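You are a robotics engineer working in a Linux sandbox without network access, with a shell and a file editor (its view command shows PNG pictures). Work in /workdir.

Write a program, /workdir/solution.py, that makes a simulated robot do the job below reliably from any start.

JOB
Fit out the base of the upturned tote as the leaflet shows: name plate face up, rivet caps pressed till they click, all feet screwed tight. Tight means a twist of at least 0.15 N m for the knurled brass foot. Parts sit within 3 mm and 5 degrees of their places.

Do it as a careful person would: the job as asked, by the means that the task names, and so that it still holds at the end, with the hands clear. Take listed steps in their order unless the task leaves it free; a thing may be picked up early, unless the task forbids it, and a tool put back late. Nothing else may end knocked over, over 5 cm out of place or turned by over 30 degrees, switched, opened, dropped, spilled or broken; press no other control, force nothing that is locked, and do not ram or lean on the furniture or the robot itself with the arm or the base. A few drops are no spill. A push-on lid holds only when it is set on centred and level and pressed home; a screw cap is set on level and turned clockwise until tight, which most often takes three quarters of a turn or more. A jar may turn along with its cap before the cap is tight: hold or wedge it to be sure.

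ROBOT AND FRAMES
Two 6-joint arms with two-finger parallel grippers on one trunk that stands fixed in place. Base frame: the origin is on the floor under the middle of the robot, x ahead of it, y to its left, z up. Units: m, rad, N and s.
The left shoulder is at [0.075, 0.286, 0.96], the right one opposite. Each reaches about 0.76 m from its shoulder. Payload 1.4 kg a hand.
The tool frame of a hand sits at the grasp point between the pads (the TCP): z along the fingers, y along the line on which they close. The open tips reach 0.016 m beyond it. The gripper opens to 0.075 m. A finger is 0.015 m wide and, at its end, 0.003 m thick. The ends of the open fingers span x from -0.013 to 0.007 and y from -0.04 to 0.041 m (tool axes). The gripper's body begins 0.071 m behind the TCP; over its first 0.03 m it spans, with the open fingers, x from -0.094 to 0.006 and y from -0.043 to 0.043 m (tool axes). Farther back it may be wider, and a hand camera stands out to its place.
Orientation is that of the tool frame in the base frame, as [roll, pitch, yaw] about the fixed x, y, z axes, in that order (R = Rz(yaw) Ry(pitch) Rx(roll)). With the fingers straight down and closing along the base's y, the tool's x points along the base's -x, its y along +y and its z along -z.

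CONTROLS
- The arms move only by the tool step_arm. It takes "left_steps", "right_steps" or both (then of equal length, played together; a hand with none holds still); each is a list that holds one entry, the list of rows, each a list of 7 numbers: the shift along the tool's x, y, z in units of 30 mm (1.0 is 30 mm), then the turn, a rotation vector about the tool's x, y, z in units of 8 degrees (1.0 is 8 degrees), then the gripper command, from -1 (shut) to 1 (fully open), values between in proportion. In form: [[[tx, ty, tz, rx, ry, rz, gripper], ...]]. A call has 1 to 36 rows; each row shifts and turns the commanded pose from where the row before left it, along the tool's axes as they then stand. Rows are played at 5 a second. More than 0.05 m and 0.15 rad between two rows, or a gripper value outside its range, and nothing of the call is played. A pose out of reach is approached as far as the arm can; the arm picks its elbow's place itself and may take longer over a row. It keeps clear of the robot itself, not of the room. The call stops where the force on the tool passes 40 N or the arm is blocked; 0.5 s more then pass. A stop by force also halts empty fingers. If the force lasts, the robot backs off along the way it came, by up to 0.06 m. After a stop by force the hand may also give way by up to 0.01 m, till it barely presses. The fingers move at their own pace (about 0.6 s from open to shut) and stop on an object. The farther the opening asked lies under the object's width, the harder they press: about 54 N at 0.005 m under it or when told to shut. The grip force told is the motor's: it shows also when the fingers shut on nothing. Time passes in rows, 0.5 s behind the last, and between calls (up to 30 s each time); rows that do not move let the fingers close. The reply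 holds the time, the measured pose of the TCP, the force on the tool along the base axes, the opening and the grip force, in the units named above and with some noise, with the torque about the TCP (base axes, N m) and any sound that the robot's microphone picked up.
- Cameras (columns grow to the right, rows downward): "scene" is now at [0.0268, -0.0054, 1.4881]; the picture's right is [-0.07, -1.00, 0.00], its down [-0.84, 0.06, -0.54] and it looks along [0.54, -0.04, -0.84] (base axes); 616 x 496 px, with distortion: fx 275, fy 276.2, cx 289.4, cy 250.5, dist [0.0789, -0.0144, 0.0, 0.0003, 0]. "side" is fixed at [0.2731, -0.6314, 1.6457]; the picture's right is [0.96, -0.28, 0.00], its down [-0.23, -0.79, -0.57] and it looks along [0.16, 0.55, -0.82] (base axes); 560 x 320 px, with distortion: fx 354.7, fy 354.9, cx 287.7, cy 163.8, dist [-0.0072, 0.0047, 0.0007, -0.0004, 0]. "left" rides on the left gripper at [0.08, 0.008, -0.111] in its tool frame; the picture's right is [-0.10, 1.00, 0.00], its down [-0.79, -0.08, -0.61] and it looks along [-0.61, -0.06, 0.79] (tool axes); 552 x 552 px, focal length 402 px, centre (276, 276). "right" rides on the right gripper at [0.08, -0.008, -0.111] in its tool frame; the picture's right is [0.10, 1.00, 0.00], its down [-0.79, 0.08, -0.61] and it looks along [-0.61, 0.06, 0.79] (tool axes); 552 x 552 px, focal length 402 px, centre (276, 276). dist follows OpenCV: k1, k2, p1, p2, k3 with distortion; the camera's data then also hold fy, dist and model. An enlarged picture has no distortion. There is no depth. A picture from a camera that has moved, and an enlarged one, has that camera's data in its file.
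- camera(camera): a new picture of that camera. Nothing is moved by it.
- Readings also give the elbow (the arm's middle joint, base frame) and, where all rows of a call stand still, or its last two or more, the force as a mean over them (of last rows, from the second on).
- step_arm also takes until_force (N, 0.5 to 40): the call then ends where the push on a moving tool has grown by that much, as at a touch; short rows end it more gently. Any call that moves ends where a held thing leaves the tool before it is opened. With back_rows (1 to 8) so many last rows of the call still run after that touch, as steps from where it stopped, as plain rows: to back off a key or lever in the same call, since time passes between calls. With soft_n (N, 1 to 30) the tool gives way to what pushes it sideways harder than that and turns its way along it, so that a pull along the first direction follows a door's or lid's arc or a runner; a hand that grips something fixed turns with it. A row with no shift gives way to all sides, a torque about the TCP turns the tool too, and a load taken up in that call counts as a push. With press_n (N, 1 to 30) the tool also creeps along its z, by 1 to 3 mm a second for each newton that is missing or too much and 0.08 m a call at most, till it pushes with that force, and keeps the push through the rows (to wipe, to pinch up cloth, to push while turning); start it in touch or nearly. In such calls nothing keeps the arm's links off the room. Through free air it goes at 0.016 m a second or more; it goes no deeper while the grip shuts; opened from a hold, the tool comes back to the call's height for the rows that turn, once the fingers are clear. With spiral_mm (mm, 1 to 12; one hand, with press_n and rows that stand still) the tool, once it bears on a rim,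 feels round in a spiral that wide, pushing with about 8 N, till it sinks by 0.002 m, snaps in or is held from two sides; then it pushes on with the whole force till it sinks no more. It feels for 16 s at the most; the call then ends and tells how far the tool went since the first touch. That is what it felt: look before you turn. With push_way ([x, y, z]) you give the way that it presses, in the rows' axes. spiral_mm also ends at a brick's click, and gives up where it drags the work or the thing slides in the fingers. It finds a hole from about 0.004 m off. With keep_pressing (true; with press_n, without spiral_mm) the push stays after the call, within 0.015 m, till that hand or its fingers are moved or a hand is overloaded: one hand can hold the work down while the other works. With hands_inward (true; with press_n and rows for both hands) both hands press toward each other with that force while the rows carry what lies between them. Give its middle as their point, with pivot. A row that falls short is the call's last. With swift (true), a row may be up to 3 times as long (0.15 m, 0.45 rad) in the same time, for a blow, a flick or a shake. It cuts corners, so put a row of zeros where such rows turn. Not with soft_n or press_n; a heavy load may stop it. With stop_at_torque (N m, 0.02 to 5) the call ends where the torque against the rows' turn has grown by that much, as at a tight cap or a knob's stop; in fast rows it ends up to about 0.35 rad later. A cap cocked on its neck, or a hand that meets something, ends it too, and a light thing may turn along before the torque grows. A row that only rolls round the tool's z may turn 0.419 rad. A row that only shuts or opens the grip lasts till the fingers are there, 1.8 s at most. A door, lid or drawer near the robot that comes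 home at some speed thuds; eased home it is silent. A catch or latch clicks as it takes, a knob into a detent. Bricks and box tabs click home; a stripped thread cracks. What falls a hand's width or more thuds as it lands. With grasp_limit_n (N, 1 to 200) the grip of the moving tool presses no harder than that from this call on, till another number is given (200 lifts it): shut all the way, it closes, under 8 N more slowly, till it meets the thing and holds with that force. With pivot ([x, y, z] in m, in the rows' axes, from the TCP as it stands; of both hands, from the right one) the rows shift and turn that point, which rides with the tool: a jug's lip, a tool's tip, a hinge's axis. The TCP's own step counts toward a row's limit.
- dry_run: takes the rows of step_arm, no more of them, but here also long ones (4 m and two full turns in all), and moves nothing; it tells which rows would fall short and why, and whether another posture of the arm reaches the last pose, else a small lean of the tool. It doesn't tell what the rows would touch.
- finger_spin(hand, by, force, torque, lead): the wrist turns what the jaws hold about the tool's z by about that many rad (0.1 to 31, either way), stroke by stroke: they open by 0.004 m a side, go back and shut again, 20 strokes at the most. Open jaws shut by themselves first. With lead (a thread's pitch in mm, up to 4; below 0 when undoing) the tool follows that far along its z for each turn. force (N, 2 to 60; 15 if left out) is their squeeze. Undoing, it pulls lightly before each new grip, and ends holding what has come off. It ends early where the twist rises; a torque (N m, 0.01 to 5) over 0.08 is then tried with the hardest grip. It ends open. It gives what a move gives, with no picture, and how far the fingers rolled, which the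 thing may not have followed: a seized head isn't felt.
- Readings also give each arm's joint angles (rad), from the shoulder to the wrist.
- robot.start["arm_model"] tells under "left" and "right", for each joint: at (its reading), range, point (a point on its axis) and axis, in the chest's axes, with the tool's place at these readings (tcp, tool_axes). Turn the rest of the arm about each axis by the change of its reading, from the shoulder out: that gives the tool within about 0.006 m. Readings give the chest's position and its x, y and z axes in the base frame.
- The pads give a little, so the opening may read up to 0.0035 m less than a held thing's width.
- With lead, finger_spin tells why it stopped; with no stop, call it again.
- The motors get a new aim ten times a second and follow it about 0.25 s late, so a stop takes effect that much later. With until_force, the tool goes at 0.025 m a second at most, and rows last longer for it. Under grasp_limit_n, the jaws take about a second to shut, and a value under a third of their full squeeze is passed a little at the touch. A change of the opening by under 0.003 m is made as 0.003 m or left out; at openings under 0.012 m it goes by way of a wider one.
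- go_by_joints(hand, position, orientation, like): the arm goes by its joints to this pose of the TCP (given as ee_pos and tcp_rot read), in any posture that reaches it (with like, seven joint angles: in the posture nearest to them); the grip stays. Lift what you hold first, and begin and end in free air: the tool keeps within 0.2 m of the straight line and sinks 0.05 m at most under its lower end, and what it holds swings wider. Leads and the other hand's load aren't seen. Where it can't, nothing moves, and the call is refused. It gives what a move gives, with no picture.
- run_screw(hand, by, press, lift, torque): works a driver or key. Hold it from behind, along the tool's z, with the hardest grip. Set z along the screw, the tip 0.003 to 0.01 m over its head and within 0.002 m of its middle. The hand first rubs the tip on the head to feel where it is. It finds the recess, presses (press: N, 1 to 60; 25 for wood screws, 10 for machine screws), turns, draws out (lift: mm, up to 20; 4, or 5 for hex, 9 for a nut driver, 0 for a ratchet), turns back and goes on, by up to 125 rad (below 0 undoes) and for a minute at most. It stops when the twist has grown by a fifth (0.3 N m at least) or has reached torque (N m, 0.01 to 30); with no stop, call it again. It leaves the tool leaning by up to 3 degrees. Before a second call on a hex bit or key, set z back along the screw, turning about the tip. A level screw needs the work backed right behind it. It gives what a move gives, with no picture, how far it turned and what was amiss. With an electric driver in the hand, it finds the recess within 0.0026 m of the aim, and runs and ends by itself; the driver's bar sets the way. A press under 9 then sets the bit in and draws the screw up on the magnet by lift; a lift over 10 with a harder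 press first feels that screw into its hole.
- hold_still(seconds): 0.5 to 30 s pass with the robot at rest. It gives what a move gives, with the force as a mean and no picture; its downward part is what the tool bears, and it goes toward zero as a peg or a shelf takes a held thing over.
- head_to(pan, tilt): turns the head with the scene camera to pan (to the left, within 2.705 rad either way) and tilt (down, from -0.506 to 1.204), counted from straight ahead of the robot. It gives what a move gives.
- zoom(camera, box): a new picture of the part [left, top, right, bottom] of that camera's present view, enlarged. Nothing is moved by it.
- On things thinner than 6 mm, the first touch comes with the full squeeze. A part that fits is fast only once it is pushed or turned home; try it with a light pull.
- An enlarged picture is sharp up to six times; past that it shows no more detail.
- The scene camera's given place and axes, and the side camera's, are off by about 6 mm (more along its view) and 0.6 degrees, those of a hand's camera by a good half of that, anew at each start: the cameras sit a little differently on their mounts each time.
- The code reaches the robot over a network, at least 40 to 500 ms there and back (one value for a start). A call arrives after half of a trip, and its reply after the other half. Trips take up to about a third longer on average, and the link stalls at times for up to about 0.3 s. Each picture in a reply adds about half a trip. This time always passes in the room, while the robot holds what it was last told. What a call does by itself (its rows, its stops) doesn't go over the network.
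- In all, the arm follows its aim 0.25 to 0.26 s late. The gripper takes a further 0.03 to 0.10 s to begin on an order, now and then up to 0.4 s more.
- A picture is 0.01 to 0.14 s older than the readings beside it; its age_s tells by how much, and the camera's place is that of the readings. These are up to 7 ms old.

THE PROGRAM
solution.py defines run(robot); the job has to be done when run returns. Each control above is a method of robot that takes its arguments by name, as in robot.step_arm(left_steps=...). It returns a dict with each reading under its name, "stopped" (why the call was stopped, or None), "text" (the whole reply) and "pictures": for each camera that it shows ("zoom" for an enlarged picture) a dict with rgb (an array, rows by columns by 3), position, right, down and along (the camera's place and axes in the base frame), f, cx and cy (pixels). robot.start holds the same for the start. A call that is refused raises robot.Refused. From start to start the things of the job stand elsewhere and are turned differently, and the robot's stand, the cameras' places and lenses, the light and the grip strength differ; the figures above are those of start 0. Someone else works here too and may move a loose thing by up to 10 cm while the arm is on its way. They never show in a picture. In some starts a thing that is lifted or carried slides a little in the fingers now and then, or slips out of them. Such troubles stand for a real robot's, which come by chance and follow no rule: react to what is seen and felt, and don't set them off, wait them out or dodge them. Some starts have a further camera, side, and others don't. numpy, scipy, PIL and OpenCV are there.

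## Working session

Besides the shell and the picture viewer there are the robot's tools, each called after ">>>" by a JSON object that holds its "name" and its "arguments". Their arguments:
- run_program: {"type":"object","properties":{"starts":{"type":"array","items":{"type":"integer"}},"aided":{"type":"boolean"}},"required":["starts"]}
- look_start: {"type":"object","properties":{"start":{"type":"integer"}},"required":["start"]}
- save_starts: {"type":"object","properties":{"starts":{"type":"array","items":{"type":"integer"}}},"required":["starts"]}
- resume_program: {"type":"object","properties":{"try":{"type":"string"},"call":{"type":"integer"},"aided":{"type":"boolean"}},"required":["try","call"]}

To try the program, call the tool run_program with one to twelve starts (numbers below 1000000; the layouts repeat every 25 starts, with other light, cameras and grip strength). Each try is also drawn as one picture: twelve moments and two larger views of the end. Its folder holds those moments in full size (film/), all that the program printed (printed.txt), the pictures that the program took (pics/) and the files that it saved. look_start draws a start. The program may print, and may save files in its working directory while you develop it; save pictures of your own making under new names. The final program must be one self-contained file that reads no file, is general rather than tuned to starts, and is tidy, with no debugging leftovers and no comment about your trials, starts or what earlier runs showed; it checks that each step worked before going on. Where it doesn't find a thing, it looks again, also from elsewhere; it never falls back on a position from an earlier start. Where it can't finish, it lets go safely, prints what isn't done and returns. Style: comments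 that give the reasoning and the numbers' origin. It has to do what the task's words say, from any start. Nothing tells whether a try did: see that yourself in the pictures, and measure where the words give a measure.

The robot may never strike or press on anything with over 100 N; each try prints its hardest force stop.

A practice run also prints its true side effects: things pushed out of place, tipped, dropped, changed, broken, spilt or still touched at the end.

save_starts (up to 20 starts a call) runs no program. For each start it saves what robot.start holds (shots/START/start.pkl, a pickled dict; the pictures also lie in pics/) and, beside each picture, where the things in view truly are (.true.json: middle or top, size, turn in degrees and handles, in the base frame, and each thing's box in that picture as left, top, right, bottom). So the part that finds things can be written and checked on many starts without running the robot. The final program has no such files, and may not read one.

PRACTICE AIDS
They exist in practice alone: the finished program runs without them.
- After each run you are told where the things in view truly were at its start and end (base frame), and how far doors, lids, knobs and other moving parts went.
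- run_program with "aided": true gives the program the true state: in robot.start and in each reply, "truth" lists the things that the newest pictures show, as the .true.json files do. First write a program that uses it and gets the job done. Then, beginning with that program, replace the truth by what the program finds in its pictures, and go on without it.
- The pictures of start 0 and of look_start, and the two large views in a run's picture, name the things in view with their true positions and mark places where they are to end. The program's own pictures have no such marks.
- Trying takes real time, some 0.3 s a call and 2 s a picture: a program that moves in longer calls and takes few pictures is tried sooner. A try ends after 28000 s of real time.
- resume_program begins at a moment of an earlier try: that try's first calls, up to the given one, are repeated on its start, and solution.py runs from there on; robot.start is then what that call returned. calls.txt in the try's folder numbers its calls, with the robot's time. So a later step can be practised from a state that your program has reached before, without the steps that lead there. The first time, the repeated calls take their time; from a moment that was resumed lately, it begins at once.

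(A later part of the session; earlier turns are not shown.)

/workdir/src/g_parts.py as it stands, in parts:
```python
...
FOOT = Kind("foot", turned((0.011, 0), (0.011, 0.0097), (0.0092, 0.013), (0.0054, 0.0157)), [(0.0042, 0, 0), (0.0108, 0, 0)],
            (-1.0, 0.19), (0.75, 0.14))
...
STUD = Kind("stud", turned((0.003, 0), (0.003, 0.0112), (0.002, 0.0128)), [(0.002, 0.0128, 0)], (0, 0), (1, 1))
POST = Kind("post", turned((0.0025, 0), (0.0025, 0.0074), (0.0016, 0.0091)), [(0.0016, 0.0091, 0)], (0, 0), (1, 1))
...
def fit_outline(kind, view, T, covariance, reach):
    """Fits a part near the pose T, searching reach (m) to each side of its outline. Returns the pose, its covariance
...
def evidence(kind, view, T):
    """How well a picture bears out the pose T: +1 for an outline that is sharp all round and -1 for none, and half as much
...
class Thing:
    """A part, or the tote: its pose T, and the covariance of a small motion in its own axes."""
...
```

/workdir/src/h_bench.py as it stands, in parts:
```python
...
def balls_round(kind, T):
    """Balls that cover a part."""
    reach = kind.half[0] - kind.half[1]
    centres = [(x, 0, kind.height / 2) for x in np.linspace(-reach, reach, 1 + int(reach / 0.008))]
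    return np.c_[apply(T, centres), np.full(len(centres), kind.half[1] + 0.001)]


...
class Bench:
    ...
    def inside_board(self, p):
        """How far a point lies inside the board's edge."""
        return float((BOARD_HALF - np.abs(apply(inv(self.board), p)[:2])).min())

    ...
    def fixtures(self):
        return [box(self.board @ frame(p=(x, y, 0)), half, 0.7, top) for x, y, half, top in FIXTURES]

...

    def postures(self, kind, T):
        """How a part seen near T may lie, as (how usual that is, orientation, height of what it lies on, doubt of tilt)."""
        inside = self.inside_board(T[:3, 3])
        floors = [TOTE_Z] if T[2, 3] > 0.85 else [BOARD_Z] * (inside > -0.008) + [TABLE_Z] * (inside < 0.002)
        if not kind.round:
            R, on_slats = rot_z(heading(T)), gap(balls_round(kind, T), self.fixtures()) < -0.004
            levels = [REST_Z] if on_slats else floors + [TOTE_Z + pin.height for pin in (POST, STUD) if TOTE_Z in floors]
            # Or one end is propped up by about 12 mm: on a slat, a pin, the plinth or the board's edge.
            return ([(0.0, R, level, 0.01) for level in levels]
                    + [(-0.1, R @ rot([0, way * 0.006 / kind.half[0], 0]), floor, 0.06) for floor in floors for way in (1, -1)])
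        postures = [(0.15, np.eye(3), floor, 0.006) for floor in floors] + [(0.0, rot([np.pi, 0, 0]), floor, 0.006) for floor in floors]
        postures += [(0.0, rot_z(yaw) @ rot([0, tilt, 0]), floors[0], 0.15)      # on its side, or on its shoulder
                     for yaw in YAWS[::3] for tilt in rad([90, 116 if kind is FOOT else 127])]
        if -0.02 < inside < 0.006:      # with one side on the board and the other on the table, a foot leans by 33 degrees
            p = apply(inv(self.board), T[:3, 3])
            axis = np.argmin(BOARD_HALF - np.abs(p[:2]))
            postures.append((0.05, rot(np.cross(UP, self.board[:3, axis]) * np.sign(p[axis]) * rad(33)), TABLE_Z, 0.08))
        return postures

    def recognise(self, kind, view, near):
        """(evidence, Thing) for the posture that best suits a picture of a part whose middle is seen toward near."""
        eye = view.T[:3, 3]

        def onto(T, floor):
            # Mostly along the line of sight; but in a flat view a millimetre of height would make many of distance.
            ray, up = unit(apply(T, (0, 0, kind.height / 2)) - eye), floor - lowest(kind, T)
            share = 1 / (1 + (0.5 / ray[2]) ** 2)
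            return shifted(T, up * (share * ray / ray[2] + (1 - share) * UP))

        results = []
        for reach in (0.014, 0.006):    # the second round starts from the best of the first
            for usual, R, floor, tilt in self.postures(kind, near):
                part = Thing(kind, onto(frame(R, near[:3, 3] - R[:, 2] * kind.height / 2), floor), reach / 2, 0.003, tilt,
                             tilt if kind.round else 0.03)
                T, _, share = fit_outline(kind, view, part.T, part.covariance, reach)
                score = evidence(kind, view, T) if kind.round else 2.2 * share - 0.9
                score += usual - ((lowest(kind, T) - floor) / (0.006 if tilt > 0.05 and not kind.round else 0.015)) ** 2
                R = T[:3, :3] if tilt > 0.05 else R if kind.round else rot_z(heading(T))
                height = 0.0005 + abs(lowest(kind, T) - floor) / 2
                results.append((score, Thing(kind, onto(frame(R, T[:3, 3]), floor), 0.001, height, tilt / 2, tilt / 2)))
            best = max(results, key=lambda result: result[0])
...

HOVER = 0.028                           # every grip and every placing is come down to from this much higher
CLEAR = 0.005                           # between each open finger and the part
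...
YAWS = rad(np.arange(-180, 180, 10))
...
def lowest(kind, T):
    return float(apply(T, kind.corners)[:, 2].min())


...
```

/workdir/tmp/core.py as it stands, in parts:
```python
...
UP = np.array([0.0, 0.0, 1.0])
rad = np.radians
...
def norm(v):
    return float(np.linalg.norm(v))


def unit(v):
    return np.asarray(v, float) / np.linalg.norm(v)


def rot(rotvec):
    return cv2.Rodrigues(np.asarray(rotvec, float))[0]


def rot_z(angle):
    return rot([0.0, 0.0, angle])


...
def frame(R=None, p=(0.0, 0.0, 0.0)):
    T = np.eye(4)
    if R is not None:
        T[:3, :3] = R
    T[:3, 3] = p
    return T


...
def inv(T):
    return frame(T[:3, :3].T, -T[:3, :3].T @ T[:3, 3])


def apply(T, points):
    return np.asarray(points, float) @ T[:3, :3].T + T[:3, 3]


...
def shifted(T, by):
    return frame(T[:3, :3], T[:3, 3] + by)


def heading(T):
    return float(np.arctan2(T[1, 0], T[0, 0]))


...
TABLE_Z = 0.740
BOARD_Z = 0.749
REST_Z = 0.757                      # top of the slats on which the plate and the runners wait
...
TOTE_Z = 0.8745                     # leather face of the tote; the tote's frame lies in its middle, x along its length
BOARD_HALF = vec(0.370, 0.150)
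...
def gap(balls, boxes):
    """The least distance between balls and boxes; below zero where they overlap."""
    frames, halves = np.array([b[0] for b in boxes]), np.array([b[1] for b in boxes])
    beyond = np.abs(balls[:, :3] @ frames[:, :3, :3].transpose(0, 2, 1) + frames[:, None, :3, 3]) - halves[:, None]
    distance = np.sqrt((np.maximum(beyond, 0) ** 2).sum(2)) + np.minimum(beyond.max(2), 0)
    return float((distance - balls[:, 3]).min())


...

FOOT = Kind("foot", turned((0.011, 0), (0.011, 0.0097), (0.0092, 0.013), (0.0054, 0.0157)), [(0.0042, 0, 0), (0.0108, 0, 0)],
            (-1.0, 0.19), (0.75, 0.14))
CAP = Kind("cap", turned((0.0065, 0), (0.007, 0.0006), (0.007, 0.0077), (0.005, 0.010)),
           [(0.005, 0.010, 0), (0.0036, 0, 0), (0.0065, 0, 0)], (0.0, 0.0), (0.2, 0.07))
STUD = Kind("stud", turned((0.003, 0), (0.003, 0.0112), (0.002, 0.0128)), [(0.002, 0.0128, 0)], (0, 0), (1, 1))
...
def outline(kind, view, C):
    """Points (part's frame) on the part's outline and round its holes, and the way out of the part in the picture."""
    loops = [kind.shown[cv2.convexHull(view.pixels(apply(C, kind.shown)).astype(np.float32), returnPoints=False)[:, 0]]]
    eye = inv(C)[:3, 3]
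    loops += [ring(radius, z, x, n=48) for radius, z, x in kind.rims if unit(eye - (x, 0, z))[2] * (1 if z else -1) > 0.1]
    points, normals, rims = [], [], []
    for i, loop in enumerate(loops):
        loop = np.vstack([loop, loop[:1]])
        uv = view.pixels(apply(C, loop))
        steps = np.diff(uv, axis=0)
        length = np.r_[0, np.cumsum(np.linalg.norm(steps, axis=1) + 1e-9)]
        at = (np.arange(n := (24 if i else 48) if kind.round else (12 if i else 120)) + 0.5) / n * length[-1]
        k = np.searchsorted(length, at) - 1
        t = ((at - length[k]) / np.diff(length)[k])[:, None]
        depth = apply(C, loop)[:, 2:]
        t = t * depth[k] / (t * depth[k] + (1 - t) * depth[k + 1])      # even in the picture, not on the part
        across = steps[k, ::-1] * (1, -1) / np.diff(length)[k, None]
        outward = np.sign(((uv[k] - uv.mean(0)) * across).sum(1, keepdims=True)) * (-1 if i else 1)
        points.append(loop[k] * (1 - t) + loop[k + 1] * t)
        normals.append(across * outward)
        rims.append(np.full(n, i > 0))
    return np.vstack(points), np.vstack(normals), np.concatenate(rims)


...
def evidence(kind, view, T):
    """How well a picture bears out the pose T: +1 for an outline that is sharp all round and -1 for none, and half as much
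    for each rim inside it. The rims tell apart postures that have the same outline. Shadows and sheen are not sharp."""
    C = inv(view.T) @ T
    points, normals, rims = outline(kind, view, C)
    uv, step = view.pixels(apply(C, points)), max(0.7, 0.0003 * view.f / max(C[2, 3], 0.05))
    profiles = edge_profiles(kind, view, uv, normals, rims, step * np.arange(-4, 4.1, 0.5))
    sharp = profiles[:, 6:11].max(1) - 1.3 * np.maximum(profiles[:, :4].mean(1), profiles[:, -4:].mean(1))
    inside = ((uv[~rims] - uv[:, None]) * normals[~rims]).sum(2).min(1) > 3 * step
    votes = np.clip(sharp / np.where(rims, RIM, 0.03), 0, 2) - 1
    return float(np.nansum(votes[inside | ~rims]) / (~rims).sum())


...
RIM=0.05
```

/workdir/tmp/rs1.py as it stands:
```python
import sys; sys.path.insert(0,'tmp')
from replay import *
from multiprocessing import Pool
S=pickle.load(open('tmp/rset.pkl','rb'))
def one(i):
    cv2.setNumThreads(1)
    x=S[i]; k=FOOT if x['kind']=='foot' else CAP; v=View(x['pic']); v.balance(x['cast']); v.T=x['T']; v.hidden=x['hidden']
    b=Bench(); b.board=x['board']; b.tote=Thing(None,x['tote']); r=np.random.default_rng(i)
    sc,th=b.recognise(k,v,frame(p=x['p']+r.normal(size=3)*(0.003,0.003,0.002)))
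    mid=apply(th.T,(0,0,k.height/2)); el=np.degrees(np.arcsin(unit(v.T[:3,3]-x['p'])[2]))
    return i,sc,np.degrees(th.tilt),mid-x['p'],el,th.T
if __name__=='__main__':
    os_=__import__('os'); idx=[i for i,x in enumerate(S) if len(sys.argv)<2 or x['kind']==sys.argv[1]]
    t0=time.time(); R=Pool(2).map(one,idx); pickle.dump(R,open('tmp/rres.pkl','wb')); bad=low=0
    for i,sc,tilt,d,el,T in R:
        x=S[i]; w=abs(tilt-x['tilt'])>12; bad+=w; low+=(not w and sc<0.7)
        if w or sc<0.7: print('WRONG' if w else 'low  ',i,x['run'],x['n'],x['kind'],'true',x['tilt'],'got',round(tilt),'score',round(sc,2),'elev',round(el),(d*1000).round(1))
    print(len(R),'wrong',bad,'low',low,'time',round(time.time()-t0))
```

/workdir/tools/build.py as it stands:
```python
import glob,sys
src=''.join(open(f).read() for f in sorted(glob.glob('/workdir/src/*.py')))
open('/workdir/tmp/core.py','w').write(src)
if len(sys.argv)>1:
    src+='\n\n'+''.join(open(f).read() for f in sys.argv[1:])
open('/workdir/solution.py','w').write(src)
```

View /workdir/tmp/o.png

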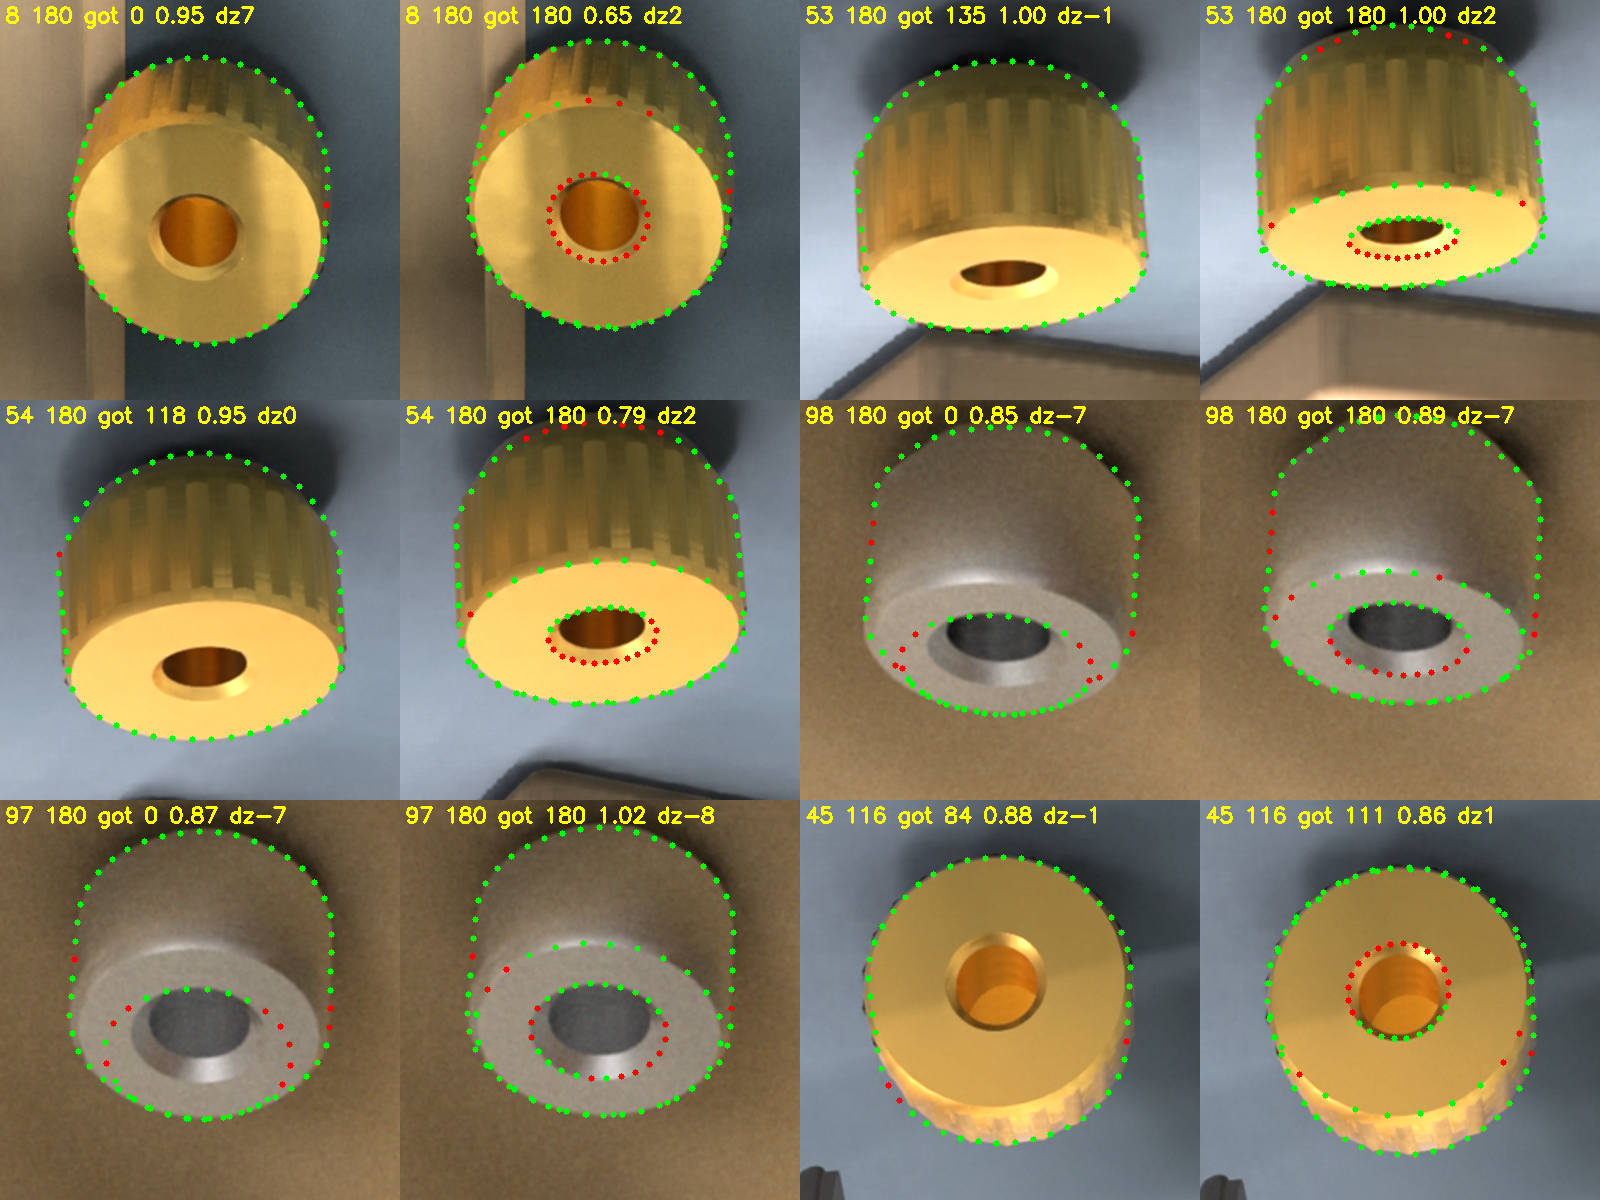

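```bash
cd /workdir && python3 - <<'E'
s=open('/workdir/src/g_parts.py').read()
s=s.replace("[(0.0042, 0, 0), (0.0108, 0, 0)]","[(0.0033, 0.0006, 0), (0.0105, 0, 0)]").replace("(0.0036, 0, 0), (0.0065, 0, 0)]","(0.0027, 0.0007, 0), (0.0065, 0, 0)]")
s=s.replace("[2] * (1 if z else -1) > 0.1]","[2] * (1 if z > 0.001 else -1) > 0.1]")
open('/workdir/src/g_parts.py','w').write(s)
E
for r in 0.03 0.06 0.1; do python3 tools/build.py; echo "RIM=$r" >> tmp/core.py; echo RIM $r; OMP_NUM_THREADS=1 python3 tmp/rs1.py; done
```

```text
RIM 0.03
WRONG 15 036_start6 1669 foot true 180 got 0 score 1.09 elev 85 [-3.5  5.1 -0.1]
WRONG 16 036_start6 1676 foot true 180 got 0 score 1.08 elev 85 [-3.2  4.8 -0.1]
WRONG 17 036_start6 1679 foot true 180 got 0 score 1.06 elev 85 [-3.4  5.1 -0.1]
WRONG 55 039_start4 1161 foot true 180 got 0 score 0.98 elev 87 [ 0.8  2.1 -0.1]
WRONG 56 039_start4 1164 foot true 180 got 0 score 1.15 elev 88 [ 3.   2.6 -0.1]
WRONG 57 039_start4 1166 foot true 180 got 0 score 1.15 elev 87 [ 2.9  2.3 -0.1]
WRONG 61 039_start4 1198 foot true 0 got 73 score 0.96 elev 61 [-3.2  3.7  4.8]
low   70 039_start10 330 cap true 180 got 180 score 0.69 elev 82 [-1.2  1.2  0. ]
low   71 039_start10 336 cap true 180 got 180 score 0.55 elev 82 [-1.2  1.1  0. ]
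low   72 039_start10 342 cap true 180 got 180 score 0.62 elev 82 [-1.3  1.3  0. ]
low   103 042_start9 297 cap true 180 got 180 score 0.66 elev 83 [ 0.6 -5.5  0. ]
low   104 042_start9 317 cap true 90 got 88 score 0.64 elev 13 [5.2 1.6 0.1]
WRONG 105 042_start9 324 cap true 90 got 128 score 0.19 elev 13 [ 9.1 -2.1  0.2]
WRONG 114 042_start9 624 cap true 180 got 140 score 0.68 elev 84 [9.9 2.  2. ]
WRONG 119 042_start9 662 cap true 180 got 0 score 0.84 elev 84 [-2.8  8.4  0. ]
WRONG 121 042_start9 668 cap true 180 got 0 score 0.8 elev 84 [-3.  9.  0.]
WRONG 122 042_start9 688 cap true 180 got 135 score 0.54 elev 23 [3.2 6.7 2.1]
WRONG 124 042_start9 710 cap true 180 got 138 score 0.66 elev 81 [7.6 2.3 2.1]
WRONG 126 042_start9 731 cap true 180 got 0 score 0.8 elev 85 [-1.7 10.1  0. ]
WRONG 127 042_start9 733 cap true 180 got 0 score 0.85 elev 85 [-1.3 10.2  0. ]
low   130 042_start9 768 cap true 180 got 180 score 0.69 elev 84 [-0.6  8.4  0. ]
WRONG 131 042_start9 771 cap true 180 got 0 score 0.83 elev 84 [-1.5 10.4  0. ]
WRONG 132 042_start9 773 cap true 180 got 0 score 0.9 elev 84 [-1.4 11.5  0. ]
WRONG 134 042_start9 792 cap true 180 got 143 score 0.83 elev 84 [ 8.2 -2.2  2. ]
low   150 042_start9 1320 foot true 31 got 29 score 0.64 elev 21 [-8.   1.   0.2]
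153 wrong 18 low 7 time 51
RIM 0.06
WRONG 15 036_start6 1669 foot true 180 got 0 score 1.09 elev 85 [-3.5  5.1 -0.1]
WRONG 16 036_start6 1676 foot true 180 got 0 score 1.08 elev 85 [-3.2  4.8 -0.1]
WRONG 17 036_start6 1679 foot true 180 got 0 score 1.06 elev 85 [-3.4  5.1 -0.1]
WRONG 55 039_start4 1161 foot true 180 got 0 score 0.98 elev 87 [ 0.8  2.1 -0.1]
WRONG 56 039_start4 1164 foot true 180 got 0 score 1.15 elev 88 [ 3.   2.6 -0.1]
WRONG 57 039_start4 1166 foot true 180 got 0 score 1.15 elev 87 [ 2.9  2.3 -0.1]
WRONG 61 039_start4 1198 foot true 0 got 73 score 0.96 elev 61 [-3.2  3.7  4.8]
low   70 039_start10 330 cap true 180 got 180 score 0.65 elev 82 [-1.2  1.2  0. ]
low   71 039_start10 336 cap true 180 got 180 score 0.52 elev 82 [-1.2  1.1  0. ]
low   72 039_start10 342 cap true 180 got 180 score 0.57 elev 82 [-1.3  1.3  0. ]
low   103 042_start9 297 cap true 180 got 180 score 0.61 elev 83 [ 0.6 -5.5  0. ]
WRONG 104 042_start9 317 cap true 90 got 137 score 0.53 elev 13 [ 9.1 -1.8  0.1]
WRONG 105 042_start9 324 cap true 90 got 128 score 0.19 elev 13 [ 9.1 -2.1  0.2]
WRONG 114 042_start9 624 cap true 180 got 140 score 0.66 elev 84 [9.9 2.  2. ]
WRONG 116 042_start9 629 cap true 180 got 0 score 0.72 elev 83 [9.  1.4 0. ]
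WRONG 119 042_start9 662 cap true 180 got 0 score 0.83 elev 84 [-2.8  8.4  0. ]
WRONG 120 042_start9 664 cap true 180 got 0 score 0.73 elev 85 [-3.4  8.5  0. ]
WRONG 121 042_start9 668 cap true 180 got 0 score 0.79 elev 84 [-3.  9.  0.]
WRONG 122 042_start9 688 cap true 180 got 135 score 0.48 elev 23 [3.2 6.7 2.1]
WRONG 124 042_start9 710 cap true 180 got 138 score 0.64 elev 81 [7.6 2.3 2.1]
WRONG 126 042_start9 731 cap true 180 got 0 score 0.8 elev 85 [-1.7 10.1  0. ]
WRONG 127 042_start9 733 cap true 180 got 0 score 0.85 elev 85 [-1.3 10.2  0. ]
low   130 042_start9 768 cap true 180 got 180 score 0.63 elev 84 [-0.6  8.4  0. ]
WRONG 131 042_start9 771 cap true 180 got 0 score 0.82 elev 84 [-1.5 10.4  0. ]
WRONG 132 042_start9 773 cap true 180 got 0 score 0.87 elev 84 [-1.4 11.5  0. ]
WRONG 134 042_start9 792 cap true 180 got 143 score 0.79 elev 84 [ 8.2 -2.2  2. ]
low   150 042_start9 1320 foot true 31 got 29 score 0.64 elev 21 [-8.   1.   0.2]
153 wrong 21 low 6 time 53
RIM 0.1
WRONG 15 036_start6 1669 foot true 180 got 0 score 1.09 elev 85 [-3.5  5.1 -0.1]
WRONG 16 036_start6 1676 foot true 180 got 0 score 1.08 elev 85 [-3.2  4.8 -0.1]
WRONG 17 036_start6 1679 foot true 180 got 0 score 1.06 elev 85 [-3.4  5.1 -0.1]
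WRONG 55 039_start4 1161 foot true 180 got 0 score 0.98 elev 87 [ 0.8  2.1 -0.1]
WRONG 56 039_start4 1164 foot true 180 got 0 score 1.15 elev 88 [ 3.   2.6 -0.1]
WRONG 57 039_start4 1166 foot true 180 got 0 score 1.15 elev 87 [ 2.9  2.3 -0.1]
WRONG 61 039_start4 1198 foot true 0 got 73 score 0.96 elev 61 [-3.2  3.7  4.8]
low   70 039_start10 330 cap true 180 got 180 score 0.61 elev 82 [-1.2  1.2  0. ]
low   71 039_start10 336 cap true 180 got 180 score 0.46 elev 82 [-1.2  1.1  0. ]
low   72 039_start10 342 cap true 180 got 180 score 0.52 elev 82 [-1.3  1.3  0. ]
low   78 039_start10 447 cap true 90 got 92 score 0.65 elev 11 [-4.3 -2.1  0.1]
low   103 042_start9 297 cap true 180 got 180 score 0.56 elev 83 [ 0.6 -5.5  0. ]
WRONG 104 042_start9 317 cap true 90 got 107 score 0.67 elev 13 [ 9.7 -4.   0.5]
WRONG 105 042_start9 324 cap true 90 got 128 score 0.19 elev 13 [ 9.1 -2.1  0.2]
WRONG 114 042_start9 624 cap true 180 got 140 score 0.6 elev 84 [9.9 2.  2. ]
WRONG 116 042_start9 629 cap true 180 got 0 score 0.7 elev 83 [9.  1.4 0. ]
WRONG 119 042_start9 662 cap true 180 got 0 score 0.8 elev 84 [-2.8  8.4  0. ]
WRONG 120 042_start9 664 cap true 180 got 0 score 0.72 elev 85 [-3.4  8.5  0. ]
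WRONG 121 042_start9 668 cap true 180 got 0 score 0.79 elev 84 [-3.  9.  0.]
WRONG 122 042_start9 688 cap true 180 got 135 score 0.46 elev 23 [3.2 6.7 2.1]
WRONG 124 042_start9 710 cap true 180 got 138 score 0.63 elev 81 [7.6 2.3 2.1]
WRONG 126 042_start9 731 cap true 180 got 0 score 0.79 elev 85 [-1.7 10.1  0. ]
WRONG 127 042_start9 733 cap true 180 got 0 score 0.85 elev 85 [-1.3 10.2  0. ]
WRONG 130 042_start9 768 cap true 180 got 79 score 0.59 elev 84 [-0.6  8.6  2.7]
WRONG 131 042_start9 771 cap true 180 got 0 score 0.82 elev 84 [-1.5 10.4  0. ]
WRONG 132 042_start9 773 cap true 180 got 0 score 0.87 elev 84 [-1.4 11.5  0. ]
WRONG 133 042_start9 785 cap true 180 got 93 score 0.62 elev 84 [-2.5  5.4  2.1]
WRONG 134 042_start9 792 cap true 180 got 143 score 0.71 elev 84 [ 8.2 -2.2  2. ]
low   136 042_start9 805 cap true 180 got 180 score 0.69 elev 85 [ 6.1 -1.8  0. ]
low   150 042_start9 1320 foot true 31 got 29 score 0.64 elev 21 [-8.   1.   0.2]
153 wrong 23 low 7 time 45
```

```bash
cd /workdir && python3 - <<'E'
s=open('/workdir/src/g_parts.py').read()
s=s.replace("[(0.0033, 0.0006, 0), (0.0105, 0, 0)]","[(0.0037, 0, 0), (0.0105, 0, 0)]").replace("(0.0027, 0.0007, 0), (0.0065, 0, 0)]","(0.0033, 0, 0), (0.0065, 0, 0)]")
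s=s.replace("[2] * (1 if z > 0.001 else -1) > 0.1]","[2] * (1 if z else -1) > 0.1]")
s=s.replace("""    votes = np.clip(sharp / np.where(rims, RIM, 0.03), 0, 2) - 1
""","""    bore = rims & (np.linalg.norm(points[:, :2], axis=1) < 0.004)       # it has two edges, so any strong one counts
    votes = np.clip(np.where(bore, profiles.max(1) / BORE, sharp / np.where(rims, RIM, 0.03)), 0, 2) - 1
""")
open('/workdir/src/g_parts.py','w').write(s)
E
for r in "0.04;BORE=0.08" "0.04;BORE=0.13" "0.04;BORE=0.2"; do python3 tools/build.py; echo "RIM=$r" >> tmp/core.py; echo RIM $r; OMP_NUM_THREADS=1 python3 tmp/rs1.py; done
```

```text
RIM 0.04;BORE=0.08
WRONG 61 039_start4 1198 foot true 0 got 73 score 0.96 elev 61 [-3.2  3.7  4.8]
WRONG 87 042_start0 85 foot true 32 got 97 score 1.15 elev 60 [-3.5  3.3 -0.9]
low   105 042_start9 324 cap true 90 got 94 score 0.3 elev 13 [ 5.7 -1.6  0.2]
WRONG 117 042_start9 639 cap true 180 got 137 score 0.57 elev 19 [ 1.9 -5.   2.1]
low   122 042_start9 688 cap true 180 got 180 score -0.06 elev 23 [  8.9 -14.1   0. ]
WRONG 124 042_start9 710 cap true 180 got 121 score 0.94 elev 81 [6.6 3.2 2.4]
WRONG 147 042_start9 1307 foot true 0 got 180 score 1.05 elev 61 [-1.6  3.6 -0.1]
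WRONG 152 042_start9 1339 foot true 0 got 125 score 1.16 elev 59 [0.1 7.7 2.5]
153 wrong 6 low 2 time 107
RIM 0.04;BORE=0.13
WRONG 61 039_start4 1198 foot true 0 got 73 score 0.96 elev 61 [-3.2  3.7  4.8]
WRONG 105 042_start9 324 cap true 90 got 133 score 0.22 elev 13 [ 9.2 -2.2  0.1]
WRONG 117 042_start9 639 cap true 180 got 137 score 0.57 elev 19 [ 1.9 -5.   2.1]
WRONG 122 042_start9 688 cap true 180 got 135 score 0.51 elev 23 [3.2 6.7 2.1]
WRONG 124 042_start9 710 cap true 180 got 121 score 0.93 elev 81 [6.6 3.2 2.4]
153 wrong 5 low 0 time 88
RIM 0.04;BORE=0.2
WRONG 61 039_start4 1198 foot true 0 got 73 score 0.96 elev 61 [-3.2  3.7  4.8]
WRONG 105 042_start9 324 cap true 90 got 128 score 0.19 elev 13 [ 9.1 -2.1  0.2]
WRONG 117 042_start9 639 cap true 180 got 137 score 0.57 elev 19 [ 1.9 -5.   2.1]
WRONG 122 042_start9 688 cap true 180 got 135 score 0.51 elev 23 [3.2 6.7 2.1]
WRONG 124 042_start9 710 cap true 180 got 117 score 0.9 elev 81 [6.6 3.  2.5]
153 wrong 5 low 0 time 65
```

```bash
cd /workdir && python3 - <<'E'
s=open('/workdir/src/g_parts.py').read()
s=s.replace("profiles.max(1) / BORE, sharp / np.where(rims, RIM, 0.03)","profiles.max(1) / 0.16, sharp / np.where(rims, 0.04, 0.03)")
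open('/workdir/src/g_parts.py','w').write(s)
s=open('/workdir/src/h_bench.py').read()
a=s.index("    def postures("); b=s.index("HOVER = 0.028")
s=s[:a]+'''    def postures(self, kind, T):
        """How a part seen near T may lie, as (orientation, height of what it lies on, doubt of tilt, doubt of spin)."""
        inside = self.inside_board(T[:3, 3])
        floors = [TOTE_Z] if T[2, 3] > 0.85 else [BOARD_Z] * (inside > -0.008) + [TABLE_Z] * (inside < 0.002)
        if not kind.round:
            R, on_slats = rot_z(heading(T)), gap(balls_round(kind, T), self.fixtures()) < -0.004
            levels = [REST_Z] if on_slats else floors + [TOTE_Z + pin.height for pin in (POST, STUD) if TOTE_Z in floors]
            # Or one end is propped up by about 12 mm: on a slat, a pin, the plinth or the board's edge.
            return ([(R, level, 0.01, 0.03) for level in levels]
                    + [(R @ rot([0, way * 0.006 / kind.half[0], 0]), floor, 0.06, 0.03) for floor in floors for way in (1, -1)])
        postures = [(rot([turn, 0, 0]), floor, 0.006, 0.0) for floor in floors for turn in (0, np.pi)]
        postures += [(rot_z(yaw) @ rot([0, tilt, 0]), floors[0], 0.04, 0.2)     # on its side, or on its shoulder
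                     for yaw in YAWS[::3] for tilt in rad([90, 116 if kind is FOOT else 127])]
        if -0.02 < inside < 0.006:      # with one side on the board and the other on the table, a foot leans by 33 degrees
            p = apply(inv(self.board), T[:3, 3])
            axis = np.argmin(BOARD_HALF - np.abs(p[:2]))
            postures.append((rot(np.cross(UP, self.board[:3, axis]) * np.sign(p[axis]) * rad(33)), TABLE_Z, 0.08, 0.08))
        return postures

    def recognise(self, kind, view, near):
        """(evidence, Thing) for the posture that best suits a picture of a part whose middle is expected at near. Some
        postures have the same outline; among those, the nearest to the expected one wins."""
        eye, expected = view.T[:3, 3], near[:3, 2]

        def onto(T, floor):
            # Mostly along the line of sight; but in a flat view a millimetre of height would make many of distance.
            ray, up = unit(apply(T, (0, 0, kind.height / 2)) - eye), floor - lowest(kind, T)
            share = 1 / (1 + (0.5 / ray[2]) ** 2)
            return shifted(T, up * (share * ray / ray[2] + (1 - share) * UP))

        results = []
        for reach in (0.014, 0.006):    # the second round starts from the best of the first
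            for R, floor, tilt, spin in self.postures(kind, near):
                part = Thing(kind, onto(frame(R, near[:3, 3] - R[:, 2] * kind.height / 2), floor), reach / 2, 0.003, tilt, spin)
                T, _, share = fit_outline(kind, view, part.T, part.covariance, reach)
                level, afloat = tilt < 0.02, lowest(kind, T) - floor
                if kind.round:
                    score = evidence(kind, view, T) + 0.25 * max(0.0, T[:3, 2] @ expected) ** 2 - (afloat / 0.015) ** 2
                    score -= ((T[2, 2] - R[2, 2]) / 0.35) ** 2
                else:
                    score = 2.2 * share - (0.9 + (afloat / 0.015) ** 2 if level else 1.0 + (afloat / 0.006) ** 2)
                R = T[:3, :3] if not level else R if kind.round else rot_z(heading(T))
                part = Thing(kind, onto(frame(R, T[:3, 3]), floor), 0.001, 0.0005 + abs(afloat) / 2, tilt / 2, spin / 4)
                results.append((score, part))
            best = max(results, key=lambda result: result[0])
            near = best[1].T @ frame(p=(0, 0, kind.height / 2))
        return best


'''+s[b:]
open('/workdir/src/h_bench.py','w').write(s)
E
python3 tools/build.py; OMP_NUM_THREADS=1 python3 tmp/rs1.py
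```

```text
WRONG 105 042_start9 324 cap true 90 got 127 score 0.2 elev 13 [ 7.4 -2.   0.2]
low   117 042_start9 639 cap true 180 got 180 score 0.42 elev 19 [-0.1 -8.   0. ]
WRONG 122 042_start9 688 cap true 180 got 128 score 0.12 elev 23 [3.6 6.1 2.2]
153 wrong 2 low 1 time 52
```

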